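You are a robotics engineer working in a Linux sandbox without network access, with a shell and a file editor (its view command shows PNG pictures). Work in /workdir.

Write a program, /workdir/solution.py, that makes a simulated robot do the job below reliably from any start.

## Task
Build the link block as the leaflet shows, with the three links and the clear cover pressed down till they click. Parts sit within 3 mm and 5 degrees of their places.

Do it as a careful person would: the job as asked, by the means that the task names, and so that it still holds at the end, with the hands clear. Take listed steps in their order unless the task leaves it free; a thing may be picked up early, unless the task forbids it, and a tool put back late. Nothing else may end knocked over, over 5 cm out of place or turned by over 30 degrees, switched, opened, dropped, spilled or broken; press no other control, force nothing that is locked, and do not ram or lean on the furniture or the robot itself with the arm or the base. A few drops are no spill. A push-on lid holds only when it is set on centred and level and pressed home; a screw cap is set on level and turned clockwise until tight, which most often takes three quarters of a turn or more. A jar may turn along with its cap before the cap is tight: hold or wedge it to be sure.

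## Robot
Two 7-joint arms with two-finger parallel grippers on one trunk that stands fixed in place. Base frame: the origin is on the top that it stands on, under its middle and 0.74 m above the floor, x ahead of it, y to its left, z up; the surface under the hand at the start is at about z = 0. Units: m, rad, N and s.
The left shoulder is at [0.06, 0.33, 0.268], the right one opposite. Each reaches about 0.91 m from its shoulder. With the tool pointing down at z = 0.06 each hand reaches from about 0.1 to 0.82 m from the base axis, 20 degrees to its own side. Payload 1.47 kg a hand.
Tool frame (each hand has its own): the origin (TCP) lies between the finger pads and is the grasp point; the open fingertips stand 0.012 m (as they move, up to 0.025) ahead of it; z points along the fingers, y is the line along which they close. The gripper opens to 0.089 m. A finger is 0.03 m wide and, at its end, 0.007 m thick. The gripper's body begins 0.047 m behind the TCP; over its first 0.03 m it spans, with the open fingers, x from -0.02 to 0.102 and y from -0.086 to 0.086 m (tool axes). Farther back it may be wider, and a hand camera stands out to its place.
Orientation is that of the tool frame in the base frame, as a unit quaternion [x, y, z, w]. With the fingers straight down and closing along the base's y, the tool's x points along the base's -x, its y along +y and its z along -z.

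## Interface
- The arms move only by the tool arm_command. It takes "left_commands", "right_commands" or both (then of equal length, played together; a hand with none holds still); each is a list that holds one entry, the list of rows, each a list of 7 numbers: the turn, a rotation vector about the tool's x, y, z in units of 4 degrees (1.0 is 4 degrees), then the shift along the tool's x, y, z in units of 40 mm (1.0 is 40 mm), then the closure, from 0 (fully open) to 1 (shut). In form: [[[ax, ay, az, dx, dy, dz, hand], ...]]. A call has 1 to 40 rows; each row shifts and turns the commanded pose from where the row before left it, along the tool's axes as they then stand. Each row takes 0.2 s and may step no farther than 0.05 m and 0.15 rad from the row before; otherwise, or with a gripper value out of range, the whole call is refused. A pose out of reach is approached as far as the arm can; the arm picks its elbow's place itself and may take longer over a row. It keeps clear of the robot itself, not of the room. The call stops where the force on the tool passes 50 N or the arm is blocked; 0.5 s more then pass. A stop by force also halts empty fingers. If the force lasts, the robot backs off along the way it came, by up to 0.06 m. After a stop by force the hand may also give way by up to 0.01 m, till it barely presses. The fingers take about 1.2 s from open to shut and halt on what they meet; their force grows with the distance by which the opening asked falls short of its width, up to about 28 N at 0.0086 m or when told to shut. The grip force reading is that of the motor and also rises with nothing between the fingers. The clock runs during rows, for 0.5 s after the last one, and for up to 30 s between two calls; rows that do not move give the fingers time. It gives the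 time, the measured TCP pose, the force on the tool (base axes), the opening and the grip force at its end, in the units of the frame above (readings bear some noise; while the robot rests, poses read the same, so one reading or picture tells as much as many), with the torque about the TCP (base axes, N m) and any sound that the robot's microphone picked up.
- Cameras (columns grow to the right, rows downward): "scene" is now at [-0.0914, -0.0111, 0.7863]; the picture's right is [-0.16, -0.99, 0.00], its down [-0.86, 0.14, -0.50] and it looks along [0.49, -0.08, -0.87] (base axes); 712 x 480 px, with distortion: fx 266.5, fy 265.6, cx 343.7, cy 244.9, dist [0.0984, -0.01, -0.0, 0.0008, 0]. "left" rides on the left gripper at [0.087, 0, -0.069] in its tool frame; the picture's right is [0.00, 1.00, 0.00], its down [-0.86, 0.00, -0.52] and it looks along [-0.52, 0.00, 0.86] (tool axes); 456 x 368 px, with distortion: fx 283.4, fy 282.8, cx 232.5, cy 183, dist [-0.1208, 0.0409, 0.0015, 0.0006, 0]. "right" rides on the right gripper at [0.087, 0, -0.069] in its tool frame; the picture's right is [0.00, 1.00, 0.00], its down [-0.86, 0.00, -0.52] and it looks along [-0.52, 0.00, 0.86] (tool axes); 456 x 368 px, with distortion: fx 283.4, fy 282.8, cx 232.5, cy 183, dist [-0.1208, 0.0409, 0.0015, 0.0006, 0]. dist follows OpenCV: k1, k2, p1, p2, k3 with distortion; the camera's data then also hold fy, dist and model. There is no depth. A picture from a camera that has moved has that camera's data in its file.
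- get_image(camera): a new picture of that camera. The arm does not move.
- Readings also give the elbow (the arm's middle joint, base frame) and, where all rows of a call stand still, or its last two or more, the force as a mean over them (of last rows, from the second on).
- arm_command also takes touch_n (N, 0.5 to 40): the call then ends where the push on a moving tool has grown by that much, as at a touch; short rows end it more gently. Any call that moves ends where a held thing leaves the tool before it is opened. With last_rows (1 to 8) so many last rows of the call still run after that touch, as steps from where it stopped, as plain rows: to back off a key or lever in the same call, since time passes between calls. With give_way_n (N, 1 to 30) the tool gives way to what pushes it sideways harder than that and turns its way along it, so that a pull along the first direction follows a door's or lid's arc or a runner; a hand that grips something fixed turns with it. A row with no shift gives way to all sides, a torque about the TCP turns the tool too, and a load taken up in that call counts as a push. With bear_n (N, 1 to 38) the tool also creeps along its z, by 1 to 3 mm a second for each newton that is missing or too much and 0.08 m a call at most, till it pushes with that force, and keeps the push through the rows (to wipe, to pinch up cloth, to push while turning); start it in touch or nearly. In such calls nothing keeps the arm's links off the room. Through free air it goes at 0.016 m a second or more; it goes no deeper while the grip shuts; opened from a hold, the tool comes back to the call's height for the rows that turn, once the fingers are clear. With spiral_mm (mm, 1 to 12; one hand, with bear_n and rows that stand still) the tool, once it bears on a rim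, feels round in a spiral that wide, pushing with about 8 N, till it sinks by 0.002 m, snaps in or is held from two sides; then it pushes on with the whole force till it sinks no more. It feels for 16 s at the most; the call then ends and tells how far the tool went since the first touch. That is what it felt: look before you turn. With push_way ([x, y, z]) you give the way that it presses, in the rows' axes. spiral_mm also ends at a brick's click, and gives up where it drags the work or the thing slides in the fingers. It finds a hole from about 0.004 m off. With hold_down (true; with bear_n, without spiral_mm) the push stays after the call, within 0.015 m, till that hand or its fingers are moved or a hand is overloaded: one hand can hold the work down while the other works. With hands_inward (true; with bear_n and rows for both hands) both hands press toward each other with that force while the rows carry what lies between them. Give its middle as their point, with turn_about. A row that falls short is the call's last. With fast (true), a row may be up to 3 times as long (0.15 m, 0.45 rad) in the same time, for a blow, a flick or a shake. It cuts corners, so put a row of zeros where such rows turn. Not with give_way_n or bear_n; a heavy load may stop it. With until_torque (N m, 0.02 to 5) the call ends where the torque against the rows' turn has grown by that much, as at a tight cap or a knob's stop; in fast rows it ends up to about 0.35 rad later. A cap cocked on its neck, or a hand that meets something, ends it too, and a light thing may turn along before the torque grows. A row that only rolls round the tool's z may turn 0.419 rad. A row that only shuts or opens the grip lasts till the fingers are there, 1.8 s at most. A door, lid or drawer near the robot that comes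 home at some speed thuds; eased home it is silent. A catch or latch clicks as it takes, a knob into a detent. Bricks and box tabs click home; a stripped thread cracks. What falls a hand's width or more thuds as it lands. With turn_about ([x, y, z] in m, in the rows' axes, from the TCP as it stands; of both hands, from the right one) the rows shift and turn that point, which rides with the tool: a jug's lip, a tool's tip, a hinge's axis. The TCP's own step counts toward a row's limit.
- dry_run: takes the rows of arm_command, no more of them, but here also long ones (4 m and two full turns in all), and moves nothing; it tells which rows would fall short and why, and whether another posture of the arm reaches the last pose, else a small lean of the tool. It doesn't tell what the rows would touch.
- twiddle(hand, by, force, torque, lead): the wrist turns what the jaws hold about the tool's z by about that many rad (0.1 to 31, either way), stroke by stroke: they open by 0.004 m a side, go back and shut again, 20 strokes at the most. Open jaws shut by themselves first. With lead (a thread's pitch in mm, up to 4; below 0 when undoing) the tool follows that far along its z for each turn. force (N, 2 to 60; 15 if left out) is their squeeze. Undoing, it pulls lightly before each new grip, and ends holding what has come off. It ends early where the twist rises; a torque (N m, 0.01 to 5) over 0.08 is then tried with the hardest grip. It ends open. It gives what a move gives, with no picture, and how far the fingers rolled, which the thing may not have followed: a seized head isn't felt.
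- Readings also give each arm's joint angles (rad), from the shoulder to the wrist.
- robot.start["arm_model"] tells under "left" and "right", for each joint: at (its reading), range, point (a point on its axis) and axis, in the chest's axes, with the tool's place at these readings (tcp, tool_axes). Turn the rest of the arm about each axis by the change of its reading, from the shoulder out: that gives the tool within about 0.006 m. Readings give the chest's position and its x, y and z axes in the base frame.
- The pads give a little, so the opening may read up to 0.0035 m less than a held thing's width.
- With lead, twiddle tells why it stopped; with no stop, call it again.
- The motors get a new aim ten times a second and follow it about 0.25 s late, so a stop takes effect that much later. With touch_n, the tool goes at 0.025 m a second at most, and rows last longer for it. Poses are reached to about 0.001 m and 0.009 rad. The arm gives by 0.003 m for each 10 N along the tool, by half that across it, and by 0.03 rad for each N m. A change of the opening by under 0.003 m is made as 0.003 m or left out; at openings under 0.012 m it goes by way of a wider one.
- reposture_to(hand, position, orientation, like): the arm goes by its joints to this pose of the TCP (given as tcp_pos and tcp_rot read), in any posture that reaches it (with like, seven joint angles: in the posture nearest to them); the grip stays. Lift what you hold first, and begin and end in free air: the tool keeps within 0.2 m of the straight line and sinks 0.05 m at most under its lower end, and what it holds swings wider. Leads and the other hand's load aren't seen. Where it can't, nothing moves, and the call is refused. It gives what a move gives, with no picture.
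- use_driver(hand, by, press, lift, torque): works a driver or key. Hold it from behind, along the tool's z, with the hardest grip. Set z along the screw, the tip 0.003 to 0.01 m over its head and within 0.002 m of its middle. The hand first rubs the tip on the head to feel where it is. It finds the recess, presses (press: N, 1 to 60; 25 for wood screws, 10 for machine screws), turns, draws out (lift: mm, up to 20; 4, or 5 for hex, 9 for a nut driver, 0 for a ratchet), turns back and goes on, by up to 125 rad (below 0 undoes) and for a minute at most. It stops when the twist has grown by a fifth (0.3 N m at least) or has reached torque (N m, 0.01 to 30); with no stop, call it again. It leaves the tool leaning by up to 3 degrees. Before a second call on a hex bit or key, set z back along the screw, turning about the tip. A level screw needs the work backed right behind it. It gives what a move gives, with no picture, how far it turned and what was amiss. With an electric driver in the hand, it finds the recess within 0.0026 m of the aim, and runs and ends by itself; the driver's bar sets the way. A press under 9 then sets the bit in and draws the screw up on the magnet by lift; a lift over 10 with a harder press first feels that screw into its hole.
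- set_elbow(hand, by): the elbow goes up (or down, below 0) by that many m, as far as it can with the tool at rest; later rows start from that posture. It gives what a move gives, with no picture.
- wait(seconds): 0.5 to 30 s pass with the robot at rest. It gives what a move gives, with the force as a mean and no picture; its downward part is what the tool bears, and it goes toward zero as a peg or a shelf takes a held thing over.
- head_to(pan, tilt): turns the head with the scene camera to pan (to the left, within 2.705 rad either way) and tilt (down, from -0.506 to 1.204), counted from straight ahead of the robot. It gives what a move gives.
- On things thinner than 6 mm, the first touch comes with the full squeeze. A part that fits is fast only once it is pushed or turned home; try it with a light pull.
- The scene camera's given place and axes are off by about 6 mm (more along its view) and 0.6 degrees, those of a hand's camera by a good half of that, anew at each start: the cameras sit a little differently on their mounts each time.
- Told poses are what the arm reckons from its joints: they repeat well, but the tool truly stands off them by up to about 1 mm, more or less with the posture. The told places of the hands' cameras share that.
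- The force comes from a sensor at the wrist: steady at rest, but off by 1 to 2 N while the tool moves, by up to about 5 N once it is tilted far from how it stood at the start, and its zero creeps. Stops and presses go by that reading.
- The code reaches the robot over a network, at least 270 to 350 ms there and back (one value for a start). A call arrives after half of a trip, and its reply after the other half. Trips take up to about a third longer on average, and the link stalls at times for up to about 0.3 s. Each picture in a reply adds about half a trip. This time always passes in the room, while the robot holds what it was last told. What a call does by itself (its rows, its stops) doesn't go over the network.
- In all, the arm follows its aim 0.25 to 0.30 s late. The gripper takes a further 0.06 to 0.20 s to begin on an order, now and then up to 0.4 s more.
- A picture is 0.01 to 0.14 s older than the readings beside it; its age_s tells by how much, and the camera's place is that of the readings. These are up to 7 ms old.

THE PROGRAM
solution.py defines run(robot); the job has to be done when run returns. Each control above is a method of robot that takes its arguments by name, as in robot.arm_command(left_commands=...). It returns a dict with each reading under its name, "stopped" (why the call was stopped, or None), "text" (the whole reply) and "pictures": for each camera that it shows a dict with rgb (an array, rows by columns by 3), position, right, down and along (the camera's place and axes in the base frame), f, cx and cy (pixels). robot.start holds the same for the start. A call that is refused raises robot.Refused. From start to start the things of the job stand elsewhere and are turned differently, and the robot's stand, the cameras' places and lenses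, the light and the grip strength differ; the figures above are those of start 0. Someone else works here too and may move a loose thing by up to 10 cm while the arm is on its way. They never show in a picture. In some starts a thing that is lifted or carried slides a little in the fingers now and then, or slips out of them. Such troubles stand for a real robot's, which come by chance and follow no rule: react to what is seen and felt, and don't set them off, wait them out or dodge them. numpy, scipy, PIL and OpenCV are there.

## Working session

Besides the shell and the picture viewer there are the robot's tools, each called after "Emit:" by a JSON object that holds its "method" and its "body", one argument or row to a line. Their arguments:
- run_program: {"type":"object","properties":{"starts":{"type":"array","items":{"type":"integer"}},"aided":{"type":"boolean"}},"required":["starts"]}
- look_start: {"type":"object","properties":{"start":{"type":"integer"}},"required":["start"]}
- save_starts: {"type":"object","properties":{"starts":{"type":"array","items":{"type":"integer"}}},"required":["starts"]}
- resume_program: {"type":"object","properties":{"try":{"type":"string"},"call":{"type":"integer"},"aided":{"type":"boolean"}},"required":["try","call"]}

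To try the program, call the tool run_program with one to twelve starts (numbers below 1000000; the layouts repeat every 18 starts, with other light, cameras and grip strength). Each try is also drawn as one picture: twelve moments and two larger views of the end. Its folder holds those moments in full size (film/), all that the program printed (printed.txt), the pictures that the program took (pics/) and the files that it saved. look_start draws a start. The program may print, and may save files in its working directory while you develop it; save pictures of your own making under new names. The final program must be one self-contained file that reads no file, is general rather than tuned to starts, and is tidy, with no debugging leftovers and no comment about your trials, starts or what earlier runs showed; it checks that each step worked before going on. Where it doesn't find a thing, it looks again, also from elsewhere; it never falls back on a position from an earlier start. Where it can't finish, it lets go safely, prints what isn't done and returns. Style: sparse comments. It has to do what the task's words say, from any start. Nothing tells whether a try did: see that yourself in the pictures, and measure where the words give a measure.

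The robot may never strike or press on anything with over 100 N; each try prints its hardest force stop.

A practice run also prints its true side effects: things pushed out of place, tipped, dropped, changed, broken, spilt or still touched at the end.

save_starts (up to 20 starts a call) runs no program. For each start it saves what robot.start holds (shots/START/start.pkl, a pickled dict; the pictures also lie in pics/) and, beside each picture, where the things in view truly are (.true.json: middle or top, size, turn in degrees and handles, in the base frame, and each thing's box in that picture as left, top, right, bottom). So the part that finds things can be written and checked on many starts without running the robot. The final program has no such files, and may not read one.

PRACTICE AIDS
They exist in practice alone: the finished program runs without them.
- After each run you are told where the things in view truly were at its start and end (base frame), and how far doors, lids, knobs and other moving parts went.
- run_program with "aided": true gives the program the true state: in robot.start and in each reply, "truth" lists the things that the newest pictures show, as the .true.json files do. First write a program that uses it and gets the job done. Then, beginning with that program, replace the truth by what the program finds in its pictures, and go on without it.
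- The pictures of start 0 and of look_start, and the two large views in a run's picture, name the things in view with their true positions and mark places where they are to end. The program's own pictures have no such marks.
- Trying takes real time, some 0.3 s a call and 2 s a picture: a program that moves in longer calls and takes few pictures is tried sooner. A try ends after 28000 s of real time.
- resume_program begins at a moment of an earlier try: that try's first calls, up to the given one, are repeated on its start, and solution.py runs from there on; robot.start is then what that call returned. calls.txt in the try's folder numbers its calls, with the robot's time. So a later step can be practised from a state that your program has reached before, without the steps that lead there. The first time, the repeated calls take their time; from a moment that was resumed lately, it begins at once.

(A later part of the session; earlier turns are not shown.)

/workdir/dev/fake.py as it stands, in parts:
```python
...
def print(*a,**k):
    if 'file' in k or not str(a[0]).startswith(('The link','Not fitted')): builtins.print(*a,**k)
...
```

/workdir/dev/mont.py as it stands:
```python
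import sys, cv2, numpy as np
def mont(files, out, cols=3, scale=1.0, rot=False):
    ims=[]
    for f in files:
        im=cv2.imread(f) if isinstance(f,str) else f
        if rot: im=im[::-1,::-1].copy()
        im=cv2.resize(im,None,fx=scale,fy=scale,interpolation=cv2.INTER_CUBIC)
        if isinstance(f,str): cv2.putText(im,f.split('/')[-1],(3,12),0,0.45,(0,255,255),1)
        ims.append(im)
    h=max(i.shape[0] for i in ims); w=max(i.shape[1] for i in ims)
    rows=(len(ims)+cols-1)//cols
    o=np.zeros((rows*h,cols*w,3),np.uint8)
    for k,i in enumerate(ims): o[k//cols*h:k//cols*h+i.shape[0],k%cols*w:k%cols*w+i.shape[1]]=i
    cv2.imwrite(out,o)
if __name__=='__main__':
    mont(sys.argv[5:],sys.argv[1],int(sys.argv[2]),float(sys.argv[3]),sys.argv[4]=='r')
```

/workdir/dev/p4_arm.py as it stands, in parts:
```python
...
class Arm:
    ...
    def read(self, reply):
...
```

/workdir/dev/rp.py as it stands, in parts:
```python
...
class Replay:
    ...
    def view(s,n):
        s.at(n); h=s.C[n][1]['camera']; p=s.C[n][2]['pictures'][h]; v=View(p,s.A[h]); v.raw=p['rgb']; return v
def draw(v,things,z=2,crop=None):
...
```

Emit:
{"method": "run_program", "body": {
  "starts": [900,905,912]
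}}

```text
start 900: the program ran to its end; ended at 1744 s after 639 calls; force stops 0; side effects: none; picture: runs/019_start900/film.png
truly, at the start (base frame, m): link block base middle [0.303, -0.146, 0.014], turned -122.0 degrees; large fork terminal middle [0.326, 0.293, 0.025], turned 135.0 degrees; large fork terminal middle [0.355, 0.011, 0.025], turned -170.0 degrees; large fork terminal middle [0.215, 0.164, 0.025], turned -179.0 degrees; large fork terminal middle [0.444, 0.214, 0.025], turned -167.0 degrees; large fork terminal middle [0.316, 0.15, 0.029], turned 109.0 degrees; large fork terminal middle [0.439, 0.322, 0.008], turned -25.0 degrees; blue barrier middle [0.314, -0.384, 0.041], turned -91.0 degrees; blue barrier middle [0.312, -0.474, 0.041], turned -91.0 degrees; copper link middle [0.187, 0.313, 0.007], turned -77.0 degrees; copper link middle [0.386, 0.151, 0.022], turned -90.0 degrees; copper link middle [0.455, 0.031, 0.007], turned -16.0 degrees; clear cover middle [0.428, -0.476, 0.062], turned 91.0 degrees; link block leaflet middle [0.603, -0.146, 0.133], turned -90.0 degrees; black parts board middle [0.33, 0.15, 0.009], turned -90.0 degrees; black parts board middle [0.365, -0.431, 0.009], turned -91.0 degrees
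truly, at the end (base frame, m): link block base middle [0.395, -0.142, 0.014], turned -122.0 degrees; large fork terminal middle [0.349, -0.174, 0.037], turned 148.0 degrees; large fork terminal middle [0.387, -0.197, 0.037], turned 148.0 degrees; large fork terminal middle [0.404, -0.086, 0.037], turned 148.0 degrees; large fork terminal middle [0.441, -0.109, 0.037], turned 149.0 degrees; large fork terminal middle [0.376, -0.13, 0.037], turned 149.0 degrees; blue barrier middle [0.314, -0.384, 0.041], turned -91.0 degrees; blue barrier middle [0.312, -0.474, 0.041], turned -91.0 degrees; copper link middle [0.395, -0.142, 0.066], turned 58.0 degrees; copper link middle [0.465, -0.173, 0.008], turned 148.0 degrees; copper link middle [0.422, -0.097, 0.066], turned -122.0 degrees; clear cover middle [0.428, -0.476, 0.062], turned 91.0 degrees; duster middle [0.321, -0.684, 0.017], its own corners [[0.385, -0.753, 0.001], [0.421, -0.677, 0.009], [0.231, -0.639, 0.001], [0.26, -0.776, 0.001]], 27% lying open; black parts board middle [0.365, -0.431, 0.009], turned -91.0 degrees
terminal: the base does not show clearly
terminal: the terminal has left the fingers
link: the link has left the fingers
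link: no link is seen that can be taken
link: no link is seen that can be taken
link: no link is seen that can be taken
link: no link is seen that can be taken
link: no link is seen that can be taken
link: no link is seen that can be taken
link: no link is seen that can be taken
link: no link is seen that can be taken
link: no link is seen that can be taken
link: no link is seen that can be taken
Not fitted: link, barrier, barrier, cover

start 905: the program ran to its end; ended at 1716 s after 614 calls; force stops 0; side effects: none; picture: runs/019_start905/film.png
truly, at the start (base frame, m): link block base middle [0.282, -0.136, 0.014], turned -80.0 degrees; large fork terminal middle [0.216, 0.162, 0.025], turned -63.0 degrees; large fork terminal middle [0.221, 0.096, 0.025], turned -63.0 degrees; large fork terminal middle [0.262, 0.075, 0.029], turned -84.0 degrees; large fork terminal middle [0.442, 0.16, 0.025], turned 29.0 degrees; large fork terminal middle [0.231, 0.294, 0.025], turned 39.0 degrees; large fork terminal middle [0.346, 0.008, 0.025], turned 74.0 degrees; blue barrier middle [0.294, -0.374, 0.041], turned -90.0 degrees; blue barrier middle [0.293, -0.464, 0.041], turned -90.0 degrees; copper link middle [0.409, 0.305, 0.007], turned 86.0 degrees; copper link middle [0.386, 0.151, 0.022], turned -90.0 degrees; copper link middle [0.386, 0.075, 0.022], turned -90.0 degrees; clear cover middle [0.436, -0.492, 0.062], turned 51.0 degrees; black parts board middle [0.33, 0.15, 0.009], turned -90.0 degrees; link block leaflet middle [0.589, -0.112, 0.133], turned -95.0 degrees; black parts board middle [0.345, -0.42, 0.009], turned -90.0 degrees
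truly, at the end (base frame, m): link block base middle [0.282, -0.136, 0.014], turned -80.0 degrees; large fork terminal middle [0.261, -0.14, 0.037], turned 9.0 degrees; large fork terminal middle [0.295, -0.081, 0.037], turned 10.0 degrees; large fork terminal middle [0.304, -0.132, 0.037], turned -170.0 degrees; large fork terminal middle [0.313, -0.183, 0.037], turned 11.0 degrees; large fork terminal middle [0.27, -0.191, 0.037], turned 10.0 degrees; large fork terminal middle [0.252, -0.088, 0.037], turned 9.0 degrees; blue barrier middle [0.294, -0.374, 0.041], turned -90.0 degrees; blue barrier middle [0.293, -0.464, 0.041], turned -90.0 degrees; copper link middle [0.282, -0.167, 0.076], turned 99.0 degrees; copper link middle [0.282, -0.136, 0.066], turned -80.0 degrees; copper link middle [0.274, -0.085, 0.066], turned -80.0 degrees; clear cover middle [0.436, -0.492, 0.062], turned 51.0 degrees; duster middle [0.321, -0.684, 0.017], its own corners [[0.385, -0.753, 0.001], [0.421, -0.677, 0.009], [0.231, -0.639, 0.001], [0.26, -0.776, 0.001]], 27% lying open; black parts board middle [0.345, -0.42, 0.009], turned -90.0 degrees
terminal: the terminal has left the fingers
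link: the link has left the fingers
link: the link has left the fingers
link: no link is seen that can be taken
link: no link is seen that can be taken
link: no link is seen that can be taken
link: no link is seen that can be taken
link: no link is seen that can be taken
link: no link is seen that can be taken
link: no link is seen that can be taken
link: no link is seen that can be taken
link: no link is seen that can be taken
Not fitted: link, barrier, barrier, cover

start 912: the program ran to its end; ended at 2200 s after 783 calls; force stops 0; side effects: none; picture: runs/019_start912/film.png
truly, at the start (base frame, m): link block base middle [0.321, -0.112, 0.014], turned 54.0 degrees; large fork terminal middle [0.212, 0.275, 0.029], turned 20.0 degrees; large fork terminal middle [0.166, 0.234, 0.025], turned -90.0 degrees; large fork terminal middle [0.172, 0.194, 0.025], turned 78.0 degrees; large fork terminal middle [0.266, 0.275, 0.029], turned -167.0 degrees; large fork terminal middle [0.317, 0.341, 0.025], turned -43.0 degrees; large fork terminal middle [0.389, 0.216, 0.025], turned -175.0 degrees; blue barrier middle [0.255, -0.329, 0.041], turned -97.0 degrees; blue barrier middle [0.245, -0.418, 0.041], turned -97.0 degrees; copper link middle [0.336, 0.275, 0.022], turned -90.0 degrees; copper link middle [0.336, 0.201, 0.022], turned -90.0 degrees; copper link middle [0.336, 0.126, 0.022], turned -90.0 degrees; clear cover middle [0.355, -0.387, 0.071], turned -97.0 degrees; link block leaflet middle [0.538, -0.142, 0.133], turned -90.0 degrees; black parts board middle [0.28, 0.2, 0.009], turned -90.0 degrees; black parts board middle [0.301, -0.381, 0.009], turned -97.0 degrees
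truly, at the end (base frame, m): link block base middle [0.321, -0.112, 0.014], turned 54.0 degrees; large fork terminal middle [0.369, -0.082, 0.037], turned 145.0 degrees; large fork terminal middle [0.338, -0.125, 0.037], turned 144.0 degrees; large fork terminal middle [0.308, -0.166, 0.037], turned -36.0 degrees; large fork terminal middle [0.333, -0.057, 0.037], turned 145.0 degrees; large fork terminal middle [0.303, -0.099, 0.037], turned -36.0 degrees; large fork terminal middle [0.272, -0.141, 0.037], turned 144.0 degrees; blue barrier middle [0.255, -0.33, 0.041], turned -97.0 degrees; blue barrier middle [0.245, -0.419, 0.041], turned -97.0 degrees; copper link middle [0.321, -0.112, 0.066], turned -126.0 degrees; copper link middle [0.313, -0.084, 0.046], turned 47.0 degrees; copper link middle [0.29, -0.154, 0.066], turned -126.0 degrees; clear cover middle [0.355, -0.387, 0.071], turned -97.0 degrees; duster middle [0.271, -0.634, 0.017], its own corners [[0.335, -0.704, 0.001], [0.371, -0.627, 0.009], [0.18, -0.589, 0.001], [0.209, -0.726, 0.001]], 27% lying open; black parts board middle [0.301, -0.381, 0.009], turned -97.0 degrees; door lever middle [0.722, 0.711, 0.281], turned to -0.0 degrees (shut 0.0, open 40.0)
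truly, parts that move: door lever turns from 0 (shut) to 40 (open) degrees: -0 at the start, -0 to -0 on the way, -0 at the end
terminal: the terminal has left the fingers
link: the link has left the fingers
link: the link has left the fingers
link: no link is seen that can be taken
link: no link is seen that can be taken
link: no link is seen that can be taken
link: no link is seen that can be taken
link: no link is seen that can be taken
link: no link is seen that can be taken
link: no link is seen that can be taken
link: no link is seen that can be taken
link: no link is seen that can be taken
Not fitted: link, barrier, barrier, cover
```

```bash
cd /workdir && cat > dev/t_slip.py <<'EOF'
import glob,re,sys
import numpy as np
for d in sorted(glob.glob('/workdir/runs/*')):
    try: L=open(d+'/log.txt').read().split('\n')
    except: continue
    t0=None
    for l in L:
        m=re.search(r't=([\d.]+) \[(.*?)\] q',l)
        if not m: continue
        t=float(m.group(1)); p=np.array(m.group(2).split(),float)
        if "'1 rows sum [0.0, 0.0, 0.0, 0.0, 0.0, 0.0] c=1.00" in l.replace('-0.0','0.0') and 'bear' not in l: t0,p0,w,n0=t,p,re.search(r'w=(\S+)',l).group(1),int(l.split()[0])
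        if 'held thing left' in l: print(d[-12:],l.split()[0],'calls after grip',int(l.split()[0])-n0,'w',w,'dt %.1f'%(t-t0),'from',p0.round(),'at',p.round())
EOF
python dev/t_slip.py
```

```text
/015_start56 78 calls after grip 1 w 16.3 dt 1.3 from [172. 222.  57.] at [172. 223. 102.]
/015_start56 263 calls after grip 2 w 62.2 dt 3.7 from [385. 138.  23.] at [361.   0. 300.]
/015_start58 105 calls after grip 1 w 16.3 dt 1.4 from [220. 266.  57.] at [220. 266. 102.]
/015_start58 137 calls after grip 2 w 15.9 dt 2.0 from [219. 237.  62.] at [219. 237. 118.]
/015_start60 46 calls after grip 2 w 16.0 dt 3.1 from [270. 156.  60.] at [191.  43. 129.]
/015_start61 60 calls after grip 2 w 15.9 dt 1.9 from [315. 174.  63.] at [315. 170. 109.]
/015_start61 378 calls after grip 1 w 27.3 dt 1.4 from [ 341. -365.  136.] at [ 341. -365.  182.]
/015_start63 93 calls after grip 1 w 16.1 dt 1.4 from [263. 325.  66.] at [262. 326. 112.]
/017_start56 45 calls after grip 1 w 15.9 dt 1.3 from [286. 158.  59.] at [285. 158. 105.]
/017_start56 255 calls after grip 2 w 4.1 dt 3.4 from [ 245. -201.   97.] at [ 235. -119.  202.]
/017_start63 308 calls after grip 7 w 27.9 dt 11.4 from [ 334. -492.   69.] at [326. 247. 216.]
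/017_start67 155 calls after grip 2 w 14.0 dt 2.0 from [335. 175.  50.] at [336. 175.  95.]
/017_start67 186 calls after grip 1 w 14.0 dt 1.5 from [334.  99.  51.] at [333.  98.  96.]
/017_start67 396 calls after grip 21 w 3.9 dt 77.3 from [ 260. -415.   96.] at [ 224. -103.  201.]
/017_start67 428 calls after grip 3 w 68.0 dt 4.5 from [ 221. -114.   20.] at [265. -59. 116.]
/017_start67 465 calls after grip 2 w 68.0 dt 3.6 from [244. -78.  21.] at [361.  -1. 140.]
/017_start67 501 calls after grip 0 w 0.0 dt 0.0 from [415.  66.  30.] at [415.  66.  30.]
/017_start67 537 calls after grip 2 w 68.0 dt 7.5 from [458.  70.  20.] at [362.   1. 141.]
```

```bash
cd /workdir && for s in 900 905 912; do echo == $s; grep -A7 DROPPED runs/019_start$s/notes.txt | grep -v -E "  base|  above|  part|  grip" | sed 's/np.float64//g' | cut -c1-170; done
```

```text
== 900
132/337 DROPPED
132/337 TROUBLE the terminal has left the fingers
157/403 survey [('t', (1.55), [216.0, 164.0, 25.0], 0), ('t', (1.29), [440.0, 322.0, 7.0], 90), ('t?', (1.25), [326.0, -73.0, 7.0], 90), ('l', (1.51), [187.0, 313.0, 7.0]
157/403 take terminal left T16-/-15 [216. 164.  25.]
--
250/617 DROPPED
250/617 TROUBLE the link has left the fingers
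275/681 survey [('l', (1.49), [188.0, 312.0, 7.0], 90), ('l?', (1.46), [466.0, -173.0, 7.0], 90), ('l', (1.42), [457.0, 30.0, 7.0], 90), ('b', (1.55), [314.0, -383.0, 41.
275/681 take link left S62+ [457.  30.   7.]
283/725 meeting cost 1.29 grip T14+ [360.   0. 140.] [0.0, -0.71, -0.71]
== 905
97/226 DROPPED
97/226 TROUBLE the terminal has left the fingers
120/284 survey [('t', (1.49), [231.0, 295.0, 25.0], 0), ('t', (1.45), [217.0, 162.0, 25.0], 0), ('t?', (0.98), [263.0, -88.0, 36.0], 10), ('l', (1.55), [411.0, 305.0, 7.0
126/333   examined terminal 3 1.07 ('(-0.2 3.4 0.0|-0.0 -0.0 13.2)', [263.0, -85.0, 36.0], [-0.13, -0.12, 0.99])
126/333 take terminal right T16+/-30o-12 [263. -85.  36.]
--
185/444 DROPPED
185/444 TROUBLE the link has left the fingers
209/506 survey [('l', (1.5), [411.0, 305.0, 7.0], 90), ('l', (1.27), [387.0, 77.0, 22.0], 0), ('l?', (1.26), [352.0, -20.0, 18.0], 180), ('b', (1.55), [294.0, -372.0, 41.
209/506 take link left T14+ [387.  77.  22.]
--
285/698 DROPPED
285/698 TROUBLE the link has left the fingers
310/756 survey [('b', (1.57), [294.0, -373.0, 41.0], 2), ('b', (1.49), [293.0, -462.0, 41.0], 0), ('c?', (1.36), [436.0, -491.0, 61.0], 90)]
316/788   examined link 3 0.57 ('(27.7 16.3 3.7|151.3 -56.6 -26.7)', [279.0, -164.0, 84.0], [0.2, 0.37, 0.91])
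322/807   examined link 3 0.53 ('(33.4 2.7 81.7|-102.8 4.7 47.0)', [266.0, -177.0, 79.0], [0.46, 0.87, -0.15])
322/807 TROUBLE no link is seen that can be taken
== 912
98/227 DROPPED
98/227 TROUBLE the terminal has left the fingers
123/281 survey [('t', (1.55), [169.0, 194.0, 25.0], 0), ('t', (1.54), [165.0, 235.0, 25.0], 0), ('t?', (1.21), [412.0, -255.0, 7.0], 90), ('l', (1.29), [332.0, 276.0, 22.
123/281 take terminal left T16-/30 [169. 194.  25.]
--
254/637 DROPPED
254/637 TROUBLE the link has left the fingers
278/695 survey [('l?', (1.44), [218.0, -194.0, 7.0], 90), ('l', (1.32), [334.0, 127.0, 22.0], 0), ('l', (1.21), [332.0, 277.0, 22.0], 0), ('b', (1.72), [256.0, -330.0, 41
278/695 take link left T14+ [334. 127.  22.]
--
376/943 DROPPED
376/943 TROUBLE the link has left the fingers
400/994 survey [('l?', (0.96), [305.0, -75.0, 46.0], 180), ('b', (1.6), [256.0, -330.0, 41.0], 0), ('b', (1.56), [245.0, -419.0, 41.0], 0), ('c?', (1.5), [357.0, -388.0, 
406/1028   examined link 3 0.82 ('(-0.2 0.4 0.0|0.0 0.0 -0.1)', [304.0, -75.0, 46.0], [-0.0, 0.0, -1.0])
429/1087 survey [('b', (1.7), [256.0, -330.0, 41.0], 0), ('b', (1.65), [246.0, -420.0, 41.0], 0), ('c?', (1.57), [357.0, -387.0, 71.0], 1)]
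437/1120   examined link 3 0.4 ('(4.4 -31.2 35.8|-1.7 180.0 0.0)', [446.0, -10.0, 18.0], [-0.0, 0.0, -1.0])
```

```bash
cd /workdir && grep -E "examined|survey" runs/019_start900/notes.txt | sed 's/np.float64//g' | cut -c1-200 | sed -n 6,14p; python - <<'EOF'
exec(open('/workdir/dev/rp.py').read().split("if __name__")[0])
ims=[]
import re
for run,k in (('019_start905',316),('019_start912',406)):
    R=Replay(run); ids=[i for i in range(k,0,-1) if R.C[i][0]=='get_image'][:3]
    ims+=[draw(R.view(i),[],2) for i in ids[::-1]]
R=Replay('019_start900'); k=[int(l.split('/')[0]) for l in open(R.dir+'notes.txt') if 'examined link' in l][-1]
ims+=[draw(R.view(i),[],2) for i in [i for i in range(k,0,-1) if R.C[i][0]=='get_image'][:3]]
mont(ims,'/workdir/tmp/v.png',3,0.62)
EOF
```

```text
358/859   examined link 3 1.42 ('(-1.5 1.6 -0.1|2.4 -2.2 -0.3)', [465.0, -172.0, 8.0], [-1.0, 0.01, 0.06])
384/918 survey [('l?', (1.41), [465.0, -173.0, 7.0], 90), ('b', (1.6), [315.0, -385.0, 42.0], 2), ('b', (1.53), [312.0, -474.0, 41.0], 0), ('c?', (1.23), [429.0, -477.0, 62.0], 89)]
391/954   examined link 3 1.32 ('(-0.1 1.3 0.0|-0.0 -0.0 0.8)', [465.0, -172.0, 7.0], [-1.0, 0.0, 0.0])
415/1012 survey [('l?', (1.45), [467.0, -173.0, 7.0], 90), ('b', (1.61), [315.0, -383.0, 41.0], 0), ('b', (1.55), [313.0, -474.0, 41.0], 0), ('c?', (1.45), [429.0, -477.0, 63.0], 90)]
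421/1048   examined link 3 1.41 ('(-1.6 1.3 0.7|2.6 -1.2 0.1)', [465.0, -172.0, 8.0], [-1.0, 0.02, 0.04])
446/1109 survey [('l?', (1.42), [466.0, -173.0, 7.0], 90), ('b', (1.55), [315.0, -385.0, 41.0], 3), ('b', (1.54), [312.0, -474.0, 41.0], 0), ('c?', (1.48), [428.0, -477.0, 62.0], 90)]
452/1148   examined link 3 1.39 ('(-1.2 1.5 0.6|2.8 -1.5 -0.2)', [465.0, -172.0, 8.0], [-1.0, 0.02, 0.05])
476/1206 survey [('l?', (1.42), [465.0, -174.0, 7.0], 90), ('b', (1.59), [315.0, -384.0, 41.0], 0), ('b', (1.51), [312.0, -474.0, 41.0], 0), ('c?', (1.25), [428.0, -477.0, 62.0], 90)]
482/1243   examined link 3 1.4 ('(-0.1 1.6 0.3|3.0 -1.6 1.1)', [465.0, -172.0, 8.0], [-1.0, 0.03, 0.05])
```

View /workdir/tmp/v.png

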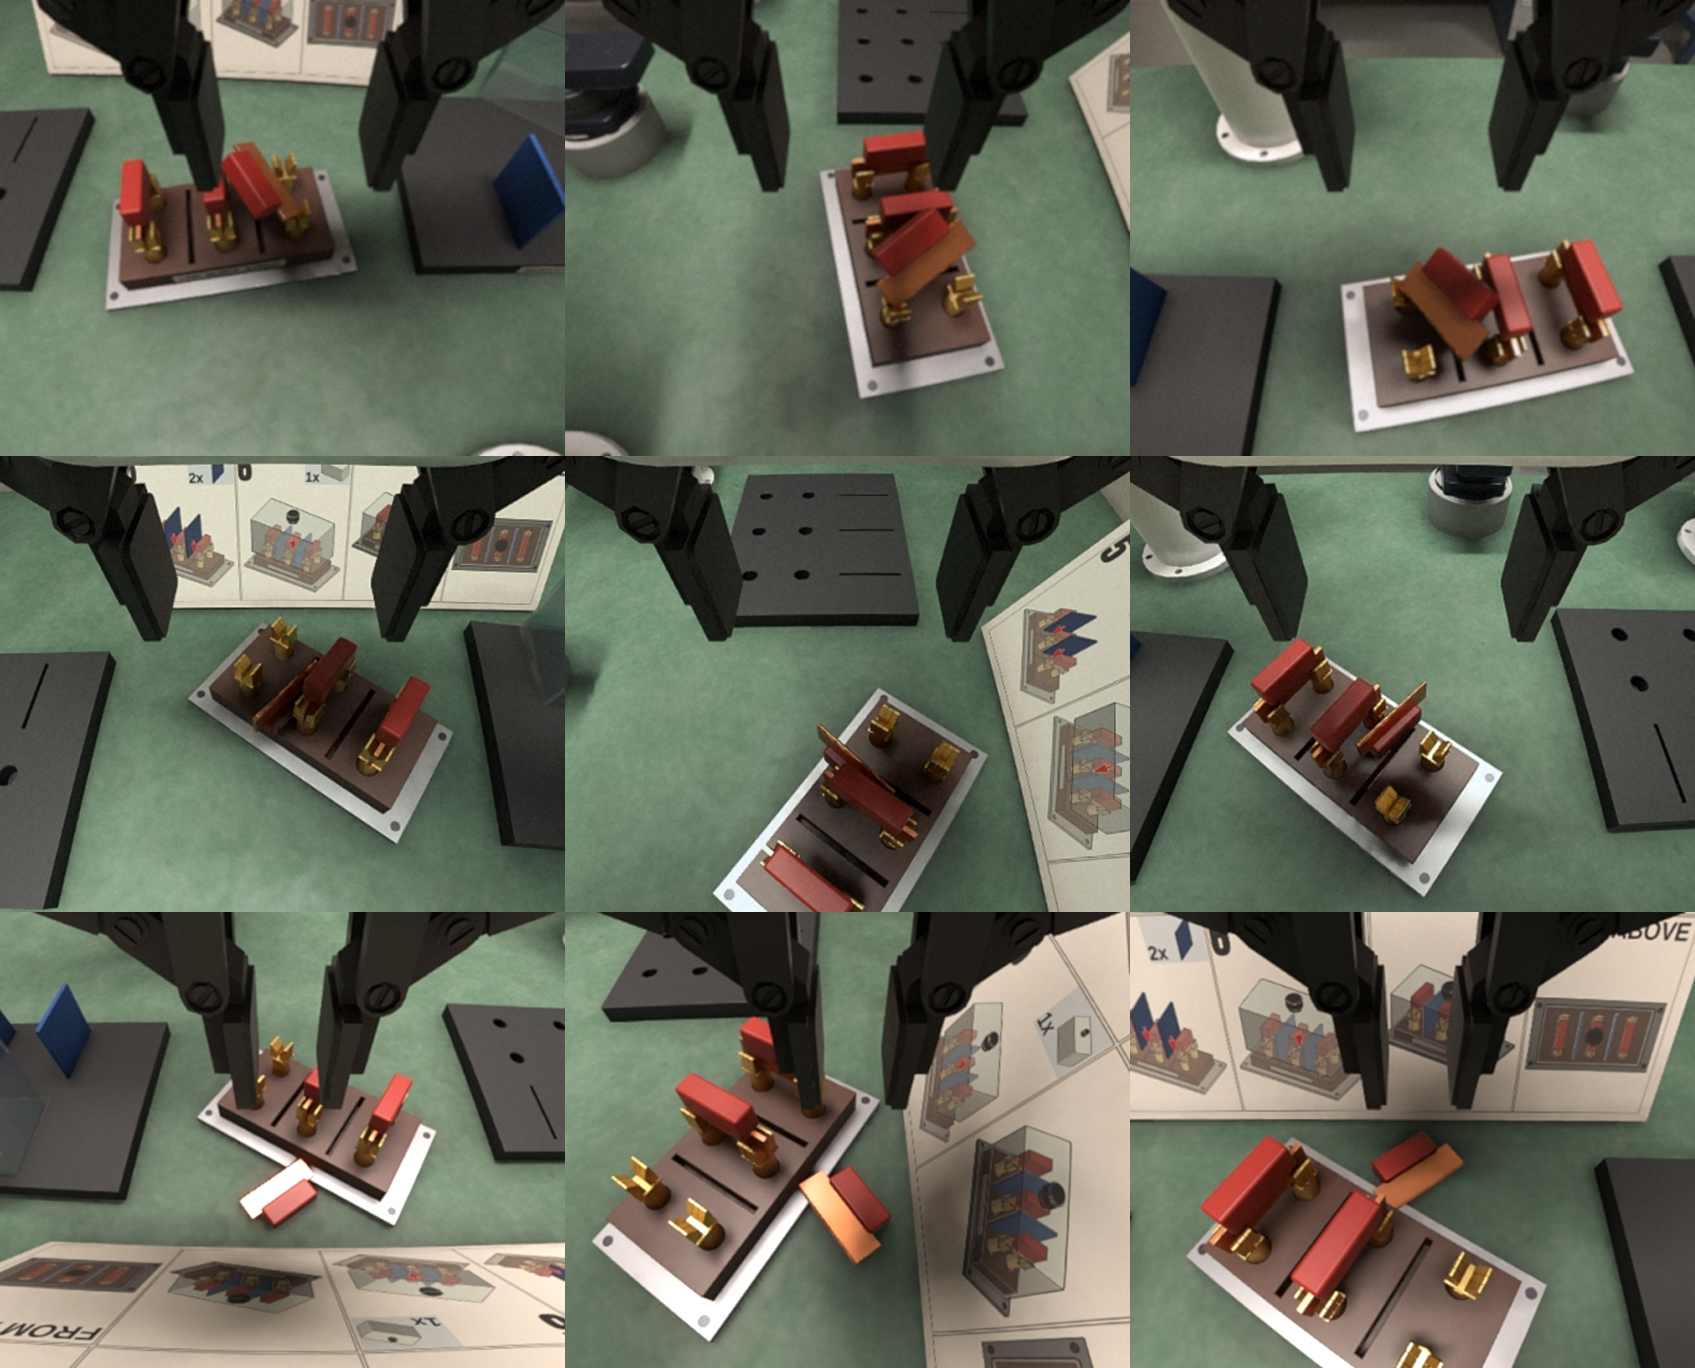

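```bash
cd /workdir && ls && ls dev && wc -l dev/p*.py && cat dev/build.sh
```

```text
__pycache__
dev
dev_bak014
dev_bak015
dev_bak017
pics
runs
shots
solution.py
start0
tmp
__pycache__
build.sh
bv.py
collect.py
ed.py
exp2.py
exp3.py
fake.py
fake_l.py
fixL0.npy
fixR0.npy
fixes.pkl
kin0.py
lay.py
layouts.pkl
lib0.py
m1.py
m2.py
mc.py
meas.py
mont.py
off.py
p0_dev.py
p1_geom.py
p2_vision.py
p3_find.py
p4_arm.py
p5_job.py
rp.py
t2.sh
t_a.py
t_b.py
t_bar.py
t_c.py
t_cv.py
t_cv2.py
t_cv3.py
t_d.py
t_e.py
t_f.py
t_find.py
t_g.py
t_h.py
t_i.py
t_j.py
t_k.py
t_mc.py
t_slip.py
t_sv.py
vw.py
x.py
   45 dev/p0_dev.py
  131 dev/p1_geom.py
  271 dev/p2_vision.py
  270 dev/p3_find.py
  387 dev/p4_arm.py
  756 dev/p5_job.py
 1860 total
# usage: sh dev/build.sh [final]
cd /workdir/dev
if [ "$1" = final ]; then cat p1_geom.py p2_vision.py p3_find.py p4_arm.py p5_job.py | grep -v '# DEV' > ../solution.py
else cat p1_geom.py p0_dev.py p2_vision.py p3_find.py p4_arm.py p5_job.py > ../solution.py; fi
python -m py_compile ../solution.py && wc -l ../solution.py
```

```bash
cd /workdir && cat dev/p1_geom.py dev/p0_dev.py
```

```text
"""Builds the link block: six fork terminals, three links, two barriers and the clear cover."""
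import collections
import contextlib
import functools
import itertools
import math

import cv2
import numpy as np
from scipy import ndimage
from scipy.spatial import ConvexHull
from scipy.spatial.transform import Rotation

MM = 0.001
UP = np.array([0.0, 0.0, 1.0])


class Trouble(Exception):
    """A step did not work."""


class NoWay(Trouble):
    """The arm has no clear way to a pose."""


# ---------------------------------------------------------------- poses

def shift(x=0.0, y=0.0, z=0.0):
    pose = np.eye(4)
    pose[:3, 3] = x, y, z
    return pose


def spin(vector):
    pose = np.eye(4)
    pose[:3, :3] = cv2.Rodrigues(np.asarray(vector, float))[0]
    return pose


def turn(axis, degrees):
    return spin(np.eye(3)["xyz".index(axis)] * math.radians(degrees))


def flat(x, y, z, degrees):
    return shift(x, y, z) @ turn("z", degrees)


def pointing_down(position, yaw=0.0, lean=0.0):
    """Tool pose; the camera faces along yaw, and lean swings the fingers that way too."""
    return flat(*position, yaw) @ turn("y", 180 - lean)


def raised(pose, height):
    return shift(z=height) @ pose


def backed(pose, distance):
    return pose @ shift(z=-distance)


def inverse(pose):
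    out = np.eye(4)
    out[:3, :3] = pose[:3, :3].T
    out[:3, 3] = -pose[:3, :3].T @ pose[:3, 3]
    return out


def apply(pose, points):
    return np.asarray(points) @ pose[:3, :3].T + pose[:3, 3]


def rotvec(pose):
    return Rotation.from_matrix(pose[..., :3, :3]).as_rotvec()


def heading(vector):
    return math.degrees(math.atan2(vector[1], vector[0]))


def wrap(angle, period=360.0):
    return (angle + period / 2) % period - period / 2


def angle_between(a, b):
    return math.degrees(math.acos(np.clip(np.dot(a, b), -1, 1)))


def gap(a, b):
    """Distance (m) and angle (degrees) between two poses."""
    return np.linalg.norm(a[:3, 3] - b[:3, 3]), math.degrees(np.linalg.norm(rotvec(inverse(a) @ b)))


def unit(vectors):
    return vectors / np.maximum(np.linalg.norm(vectors, axis=-1, keepdims=True), 1e-12)


def moved_planes(pose, planes):
    return planes @ inverse(pose)


# ---------------------------------------------------------------- shapes

class Solid:
    """A convex body, given by its corners in mm."""

    def __init__(self, corners, colour=None):
        self.corners = np.array(corners, float) * MM
        self.colour = colour
        hull = ConvexHull(self.corners)
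        self.planes = hull.equations[np.unique(hull.equations.round(6) + 0.0, axis=0, return_index=True)[1]]
        self.edges = []
        for i, others in enumerate(hull.neighbors):
            for j in others[others > i]:
                normals = hull.equations[[i, j], :3]
                if normals[0] @ normals[1] < 0.9999:
                    ends = sorted(set(hull.simplices[i]) & set(hull.simplices[j]))
                    self.edges.append((*self.corners[ends], *normals))


def box(x, y, z, colour=None):
    spans = [span if isinstance(span, tuple) else (-span, span) for span in (x, y, z)]
    return Solid(list(itertools.product(*spans)), colour)


def ring(x, y, z, radius, count=24):
    angles = np.arange(count) * 2 * math.pi / count
    return [(x + radius * math.cos(a), y + radius * math.sin(a), z) for a in angles]


def rectangle(x, y, z, half_x, half_y):
    return [(x + i * half_x, y + j * half_y, z) for i, j in ((-1, -1), (1, -1), (1, 1), (-1, 1))]


import pickle, re, time, sys
np.set_printoptions(precision=1, suppress=True, linewidth=250)
_NOTES = None
_STATE = dict(n=0, t=0.0)
def note(*a):
    global _NOTES
    if _NOTES is None: _NOTES = open('notes.txt', 'w')
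    print('%d/%.0f' % (_STATE['n'], _STATE['t']), *[round(float(x), 2) if isinstance(x, np.floating) else x for x in a], file=_NOTES, flush=True)
def fixstr(F): return f'{F[:3,3]*1000} {np.round(np.degrees(rotvec(F)),2).tolist()}'
def delta(a, b, axes=np.eye(4)):
    R = axes[:3, :3]
    d = (b[:3, 3] - a[:3, 3]) @ R * 1000; r = np.degrees(rotvec(b @ inverse(a))) @ R
    return '(%.1f %.1f %.1f|%.1f %.1f %.1f)' % (*d, *r)
def tail(r): return ' | '.join(l for l in r['text'].split('\n') if l and not re.match(r'(left_|right_|chest|head|time_s|left joints|right joints)', l))[:300]
class Logged:
    def __init__(self, robot):
        self._r, self.start, self.Refused = robot, robot.start, robot.Refused
        self._f = open('log.txt', 'w'); self._p = open('replies.pkl', 'wb'); self._h = 'left'
        pickle.dump(('start', {}, dict(robot.start)), self._p)
    def __getattr__(self, name):
        def call(**kw):
            short = {k: (f'{len(v[0])} rows sum {np.round(np.sum(v[0], 0)[:6], 2).tolist()} c={v[0][-1][6]:.2f}' if k.endswith('commands') else np.round(v, 2).tolist() if isinstance(v, list) else v) for k, v in kw.items()}
            _STATE['n'] += 1
            try: r = getattr(self._r, name)(**kw)
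            except self.Refused as e:
                print(_STATE['n'], name, short, 'REFUSED', e, file=self._f, flush=True); pickle.dump((name, kw, str(e)), self._p); self._p.flush(); raise
            pickle.dump((name, kw, dict(r)), self._p); self._p.flush()
            _STATE['t'] = r.get('time_s', _STATE['t'])
            h = self._h = kw.get('hand') or ('left' if 'left_commands' in kw else 'right' if 'right_commands' in kw else self._h)
            st = f"t={r['time_s']:.1f} {np.array(r[h + '_tcp_pos']) * 1000} q{np.round(r[h + '_joint angles'], 2).tolist()} w={r[h + '_gripper_width'] * 1000:.1f} F{np.array(r[h + '_ft_force'])}" if 'left_tcp_pos' in r else ''
            print(_STATE['n'], name, short, st, tail(r) if name != 'get_image' else '', file=self._f, flush=True)
            return r
        return call

import os
def HOOK(*starts): return any(os.getcwd().endswith('start%d' % n) for n in starts)

def DROP(kind, seat, done=set()):
    if not HOOK(*range(900, 1000)): return False
    if not hasattr(DROP, 'rng'):
        DROP.rng = np.random.default_rng(int(os.getcwd().split('start')[-1])); DROP.at = {int(DROP.rng.integers(1, 6)), 6, 8, int(DROP.rng.integers(9, 11)), 11}
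    i = next(i for i, (k, s) in enumerate(STEPS) if k is kind and np.allclose(s[:3, 3], seat[:3, 3]))
    if i in DROP.at: DROP.at.remove(i); return True
```

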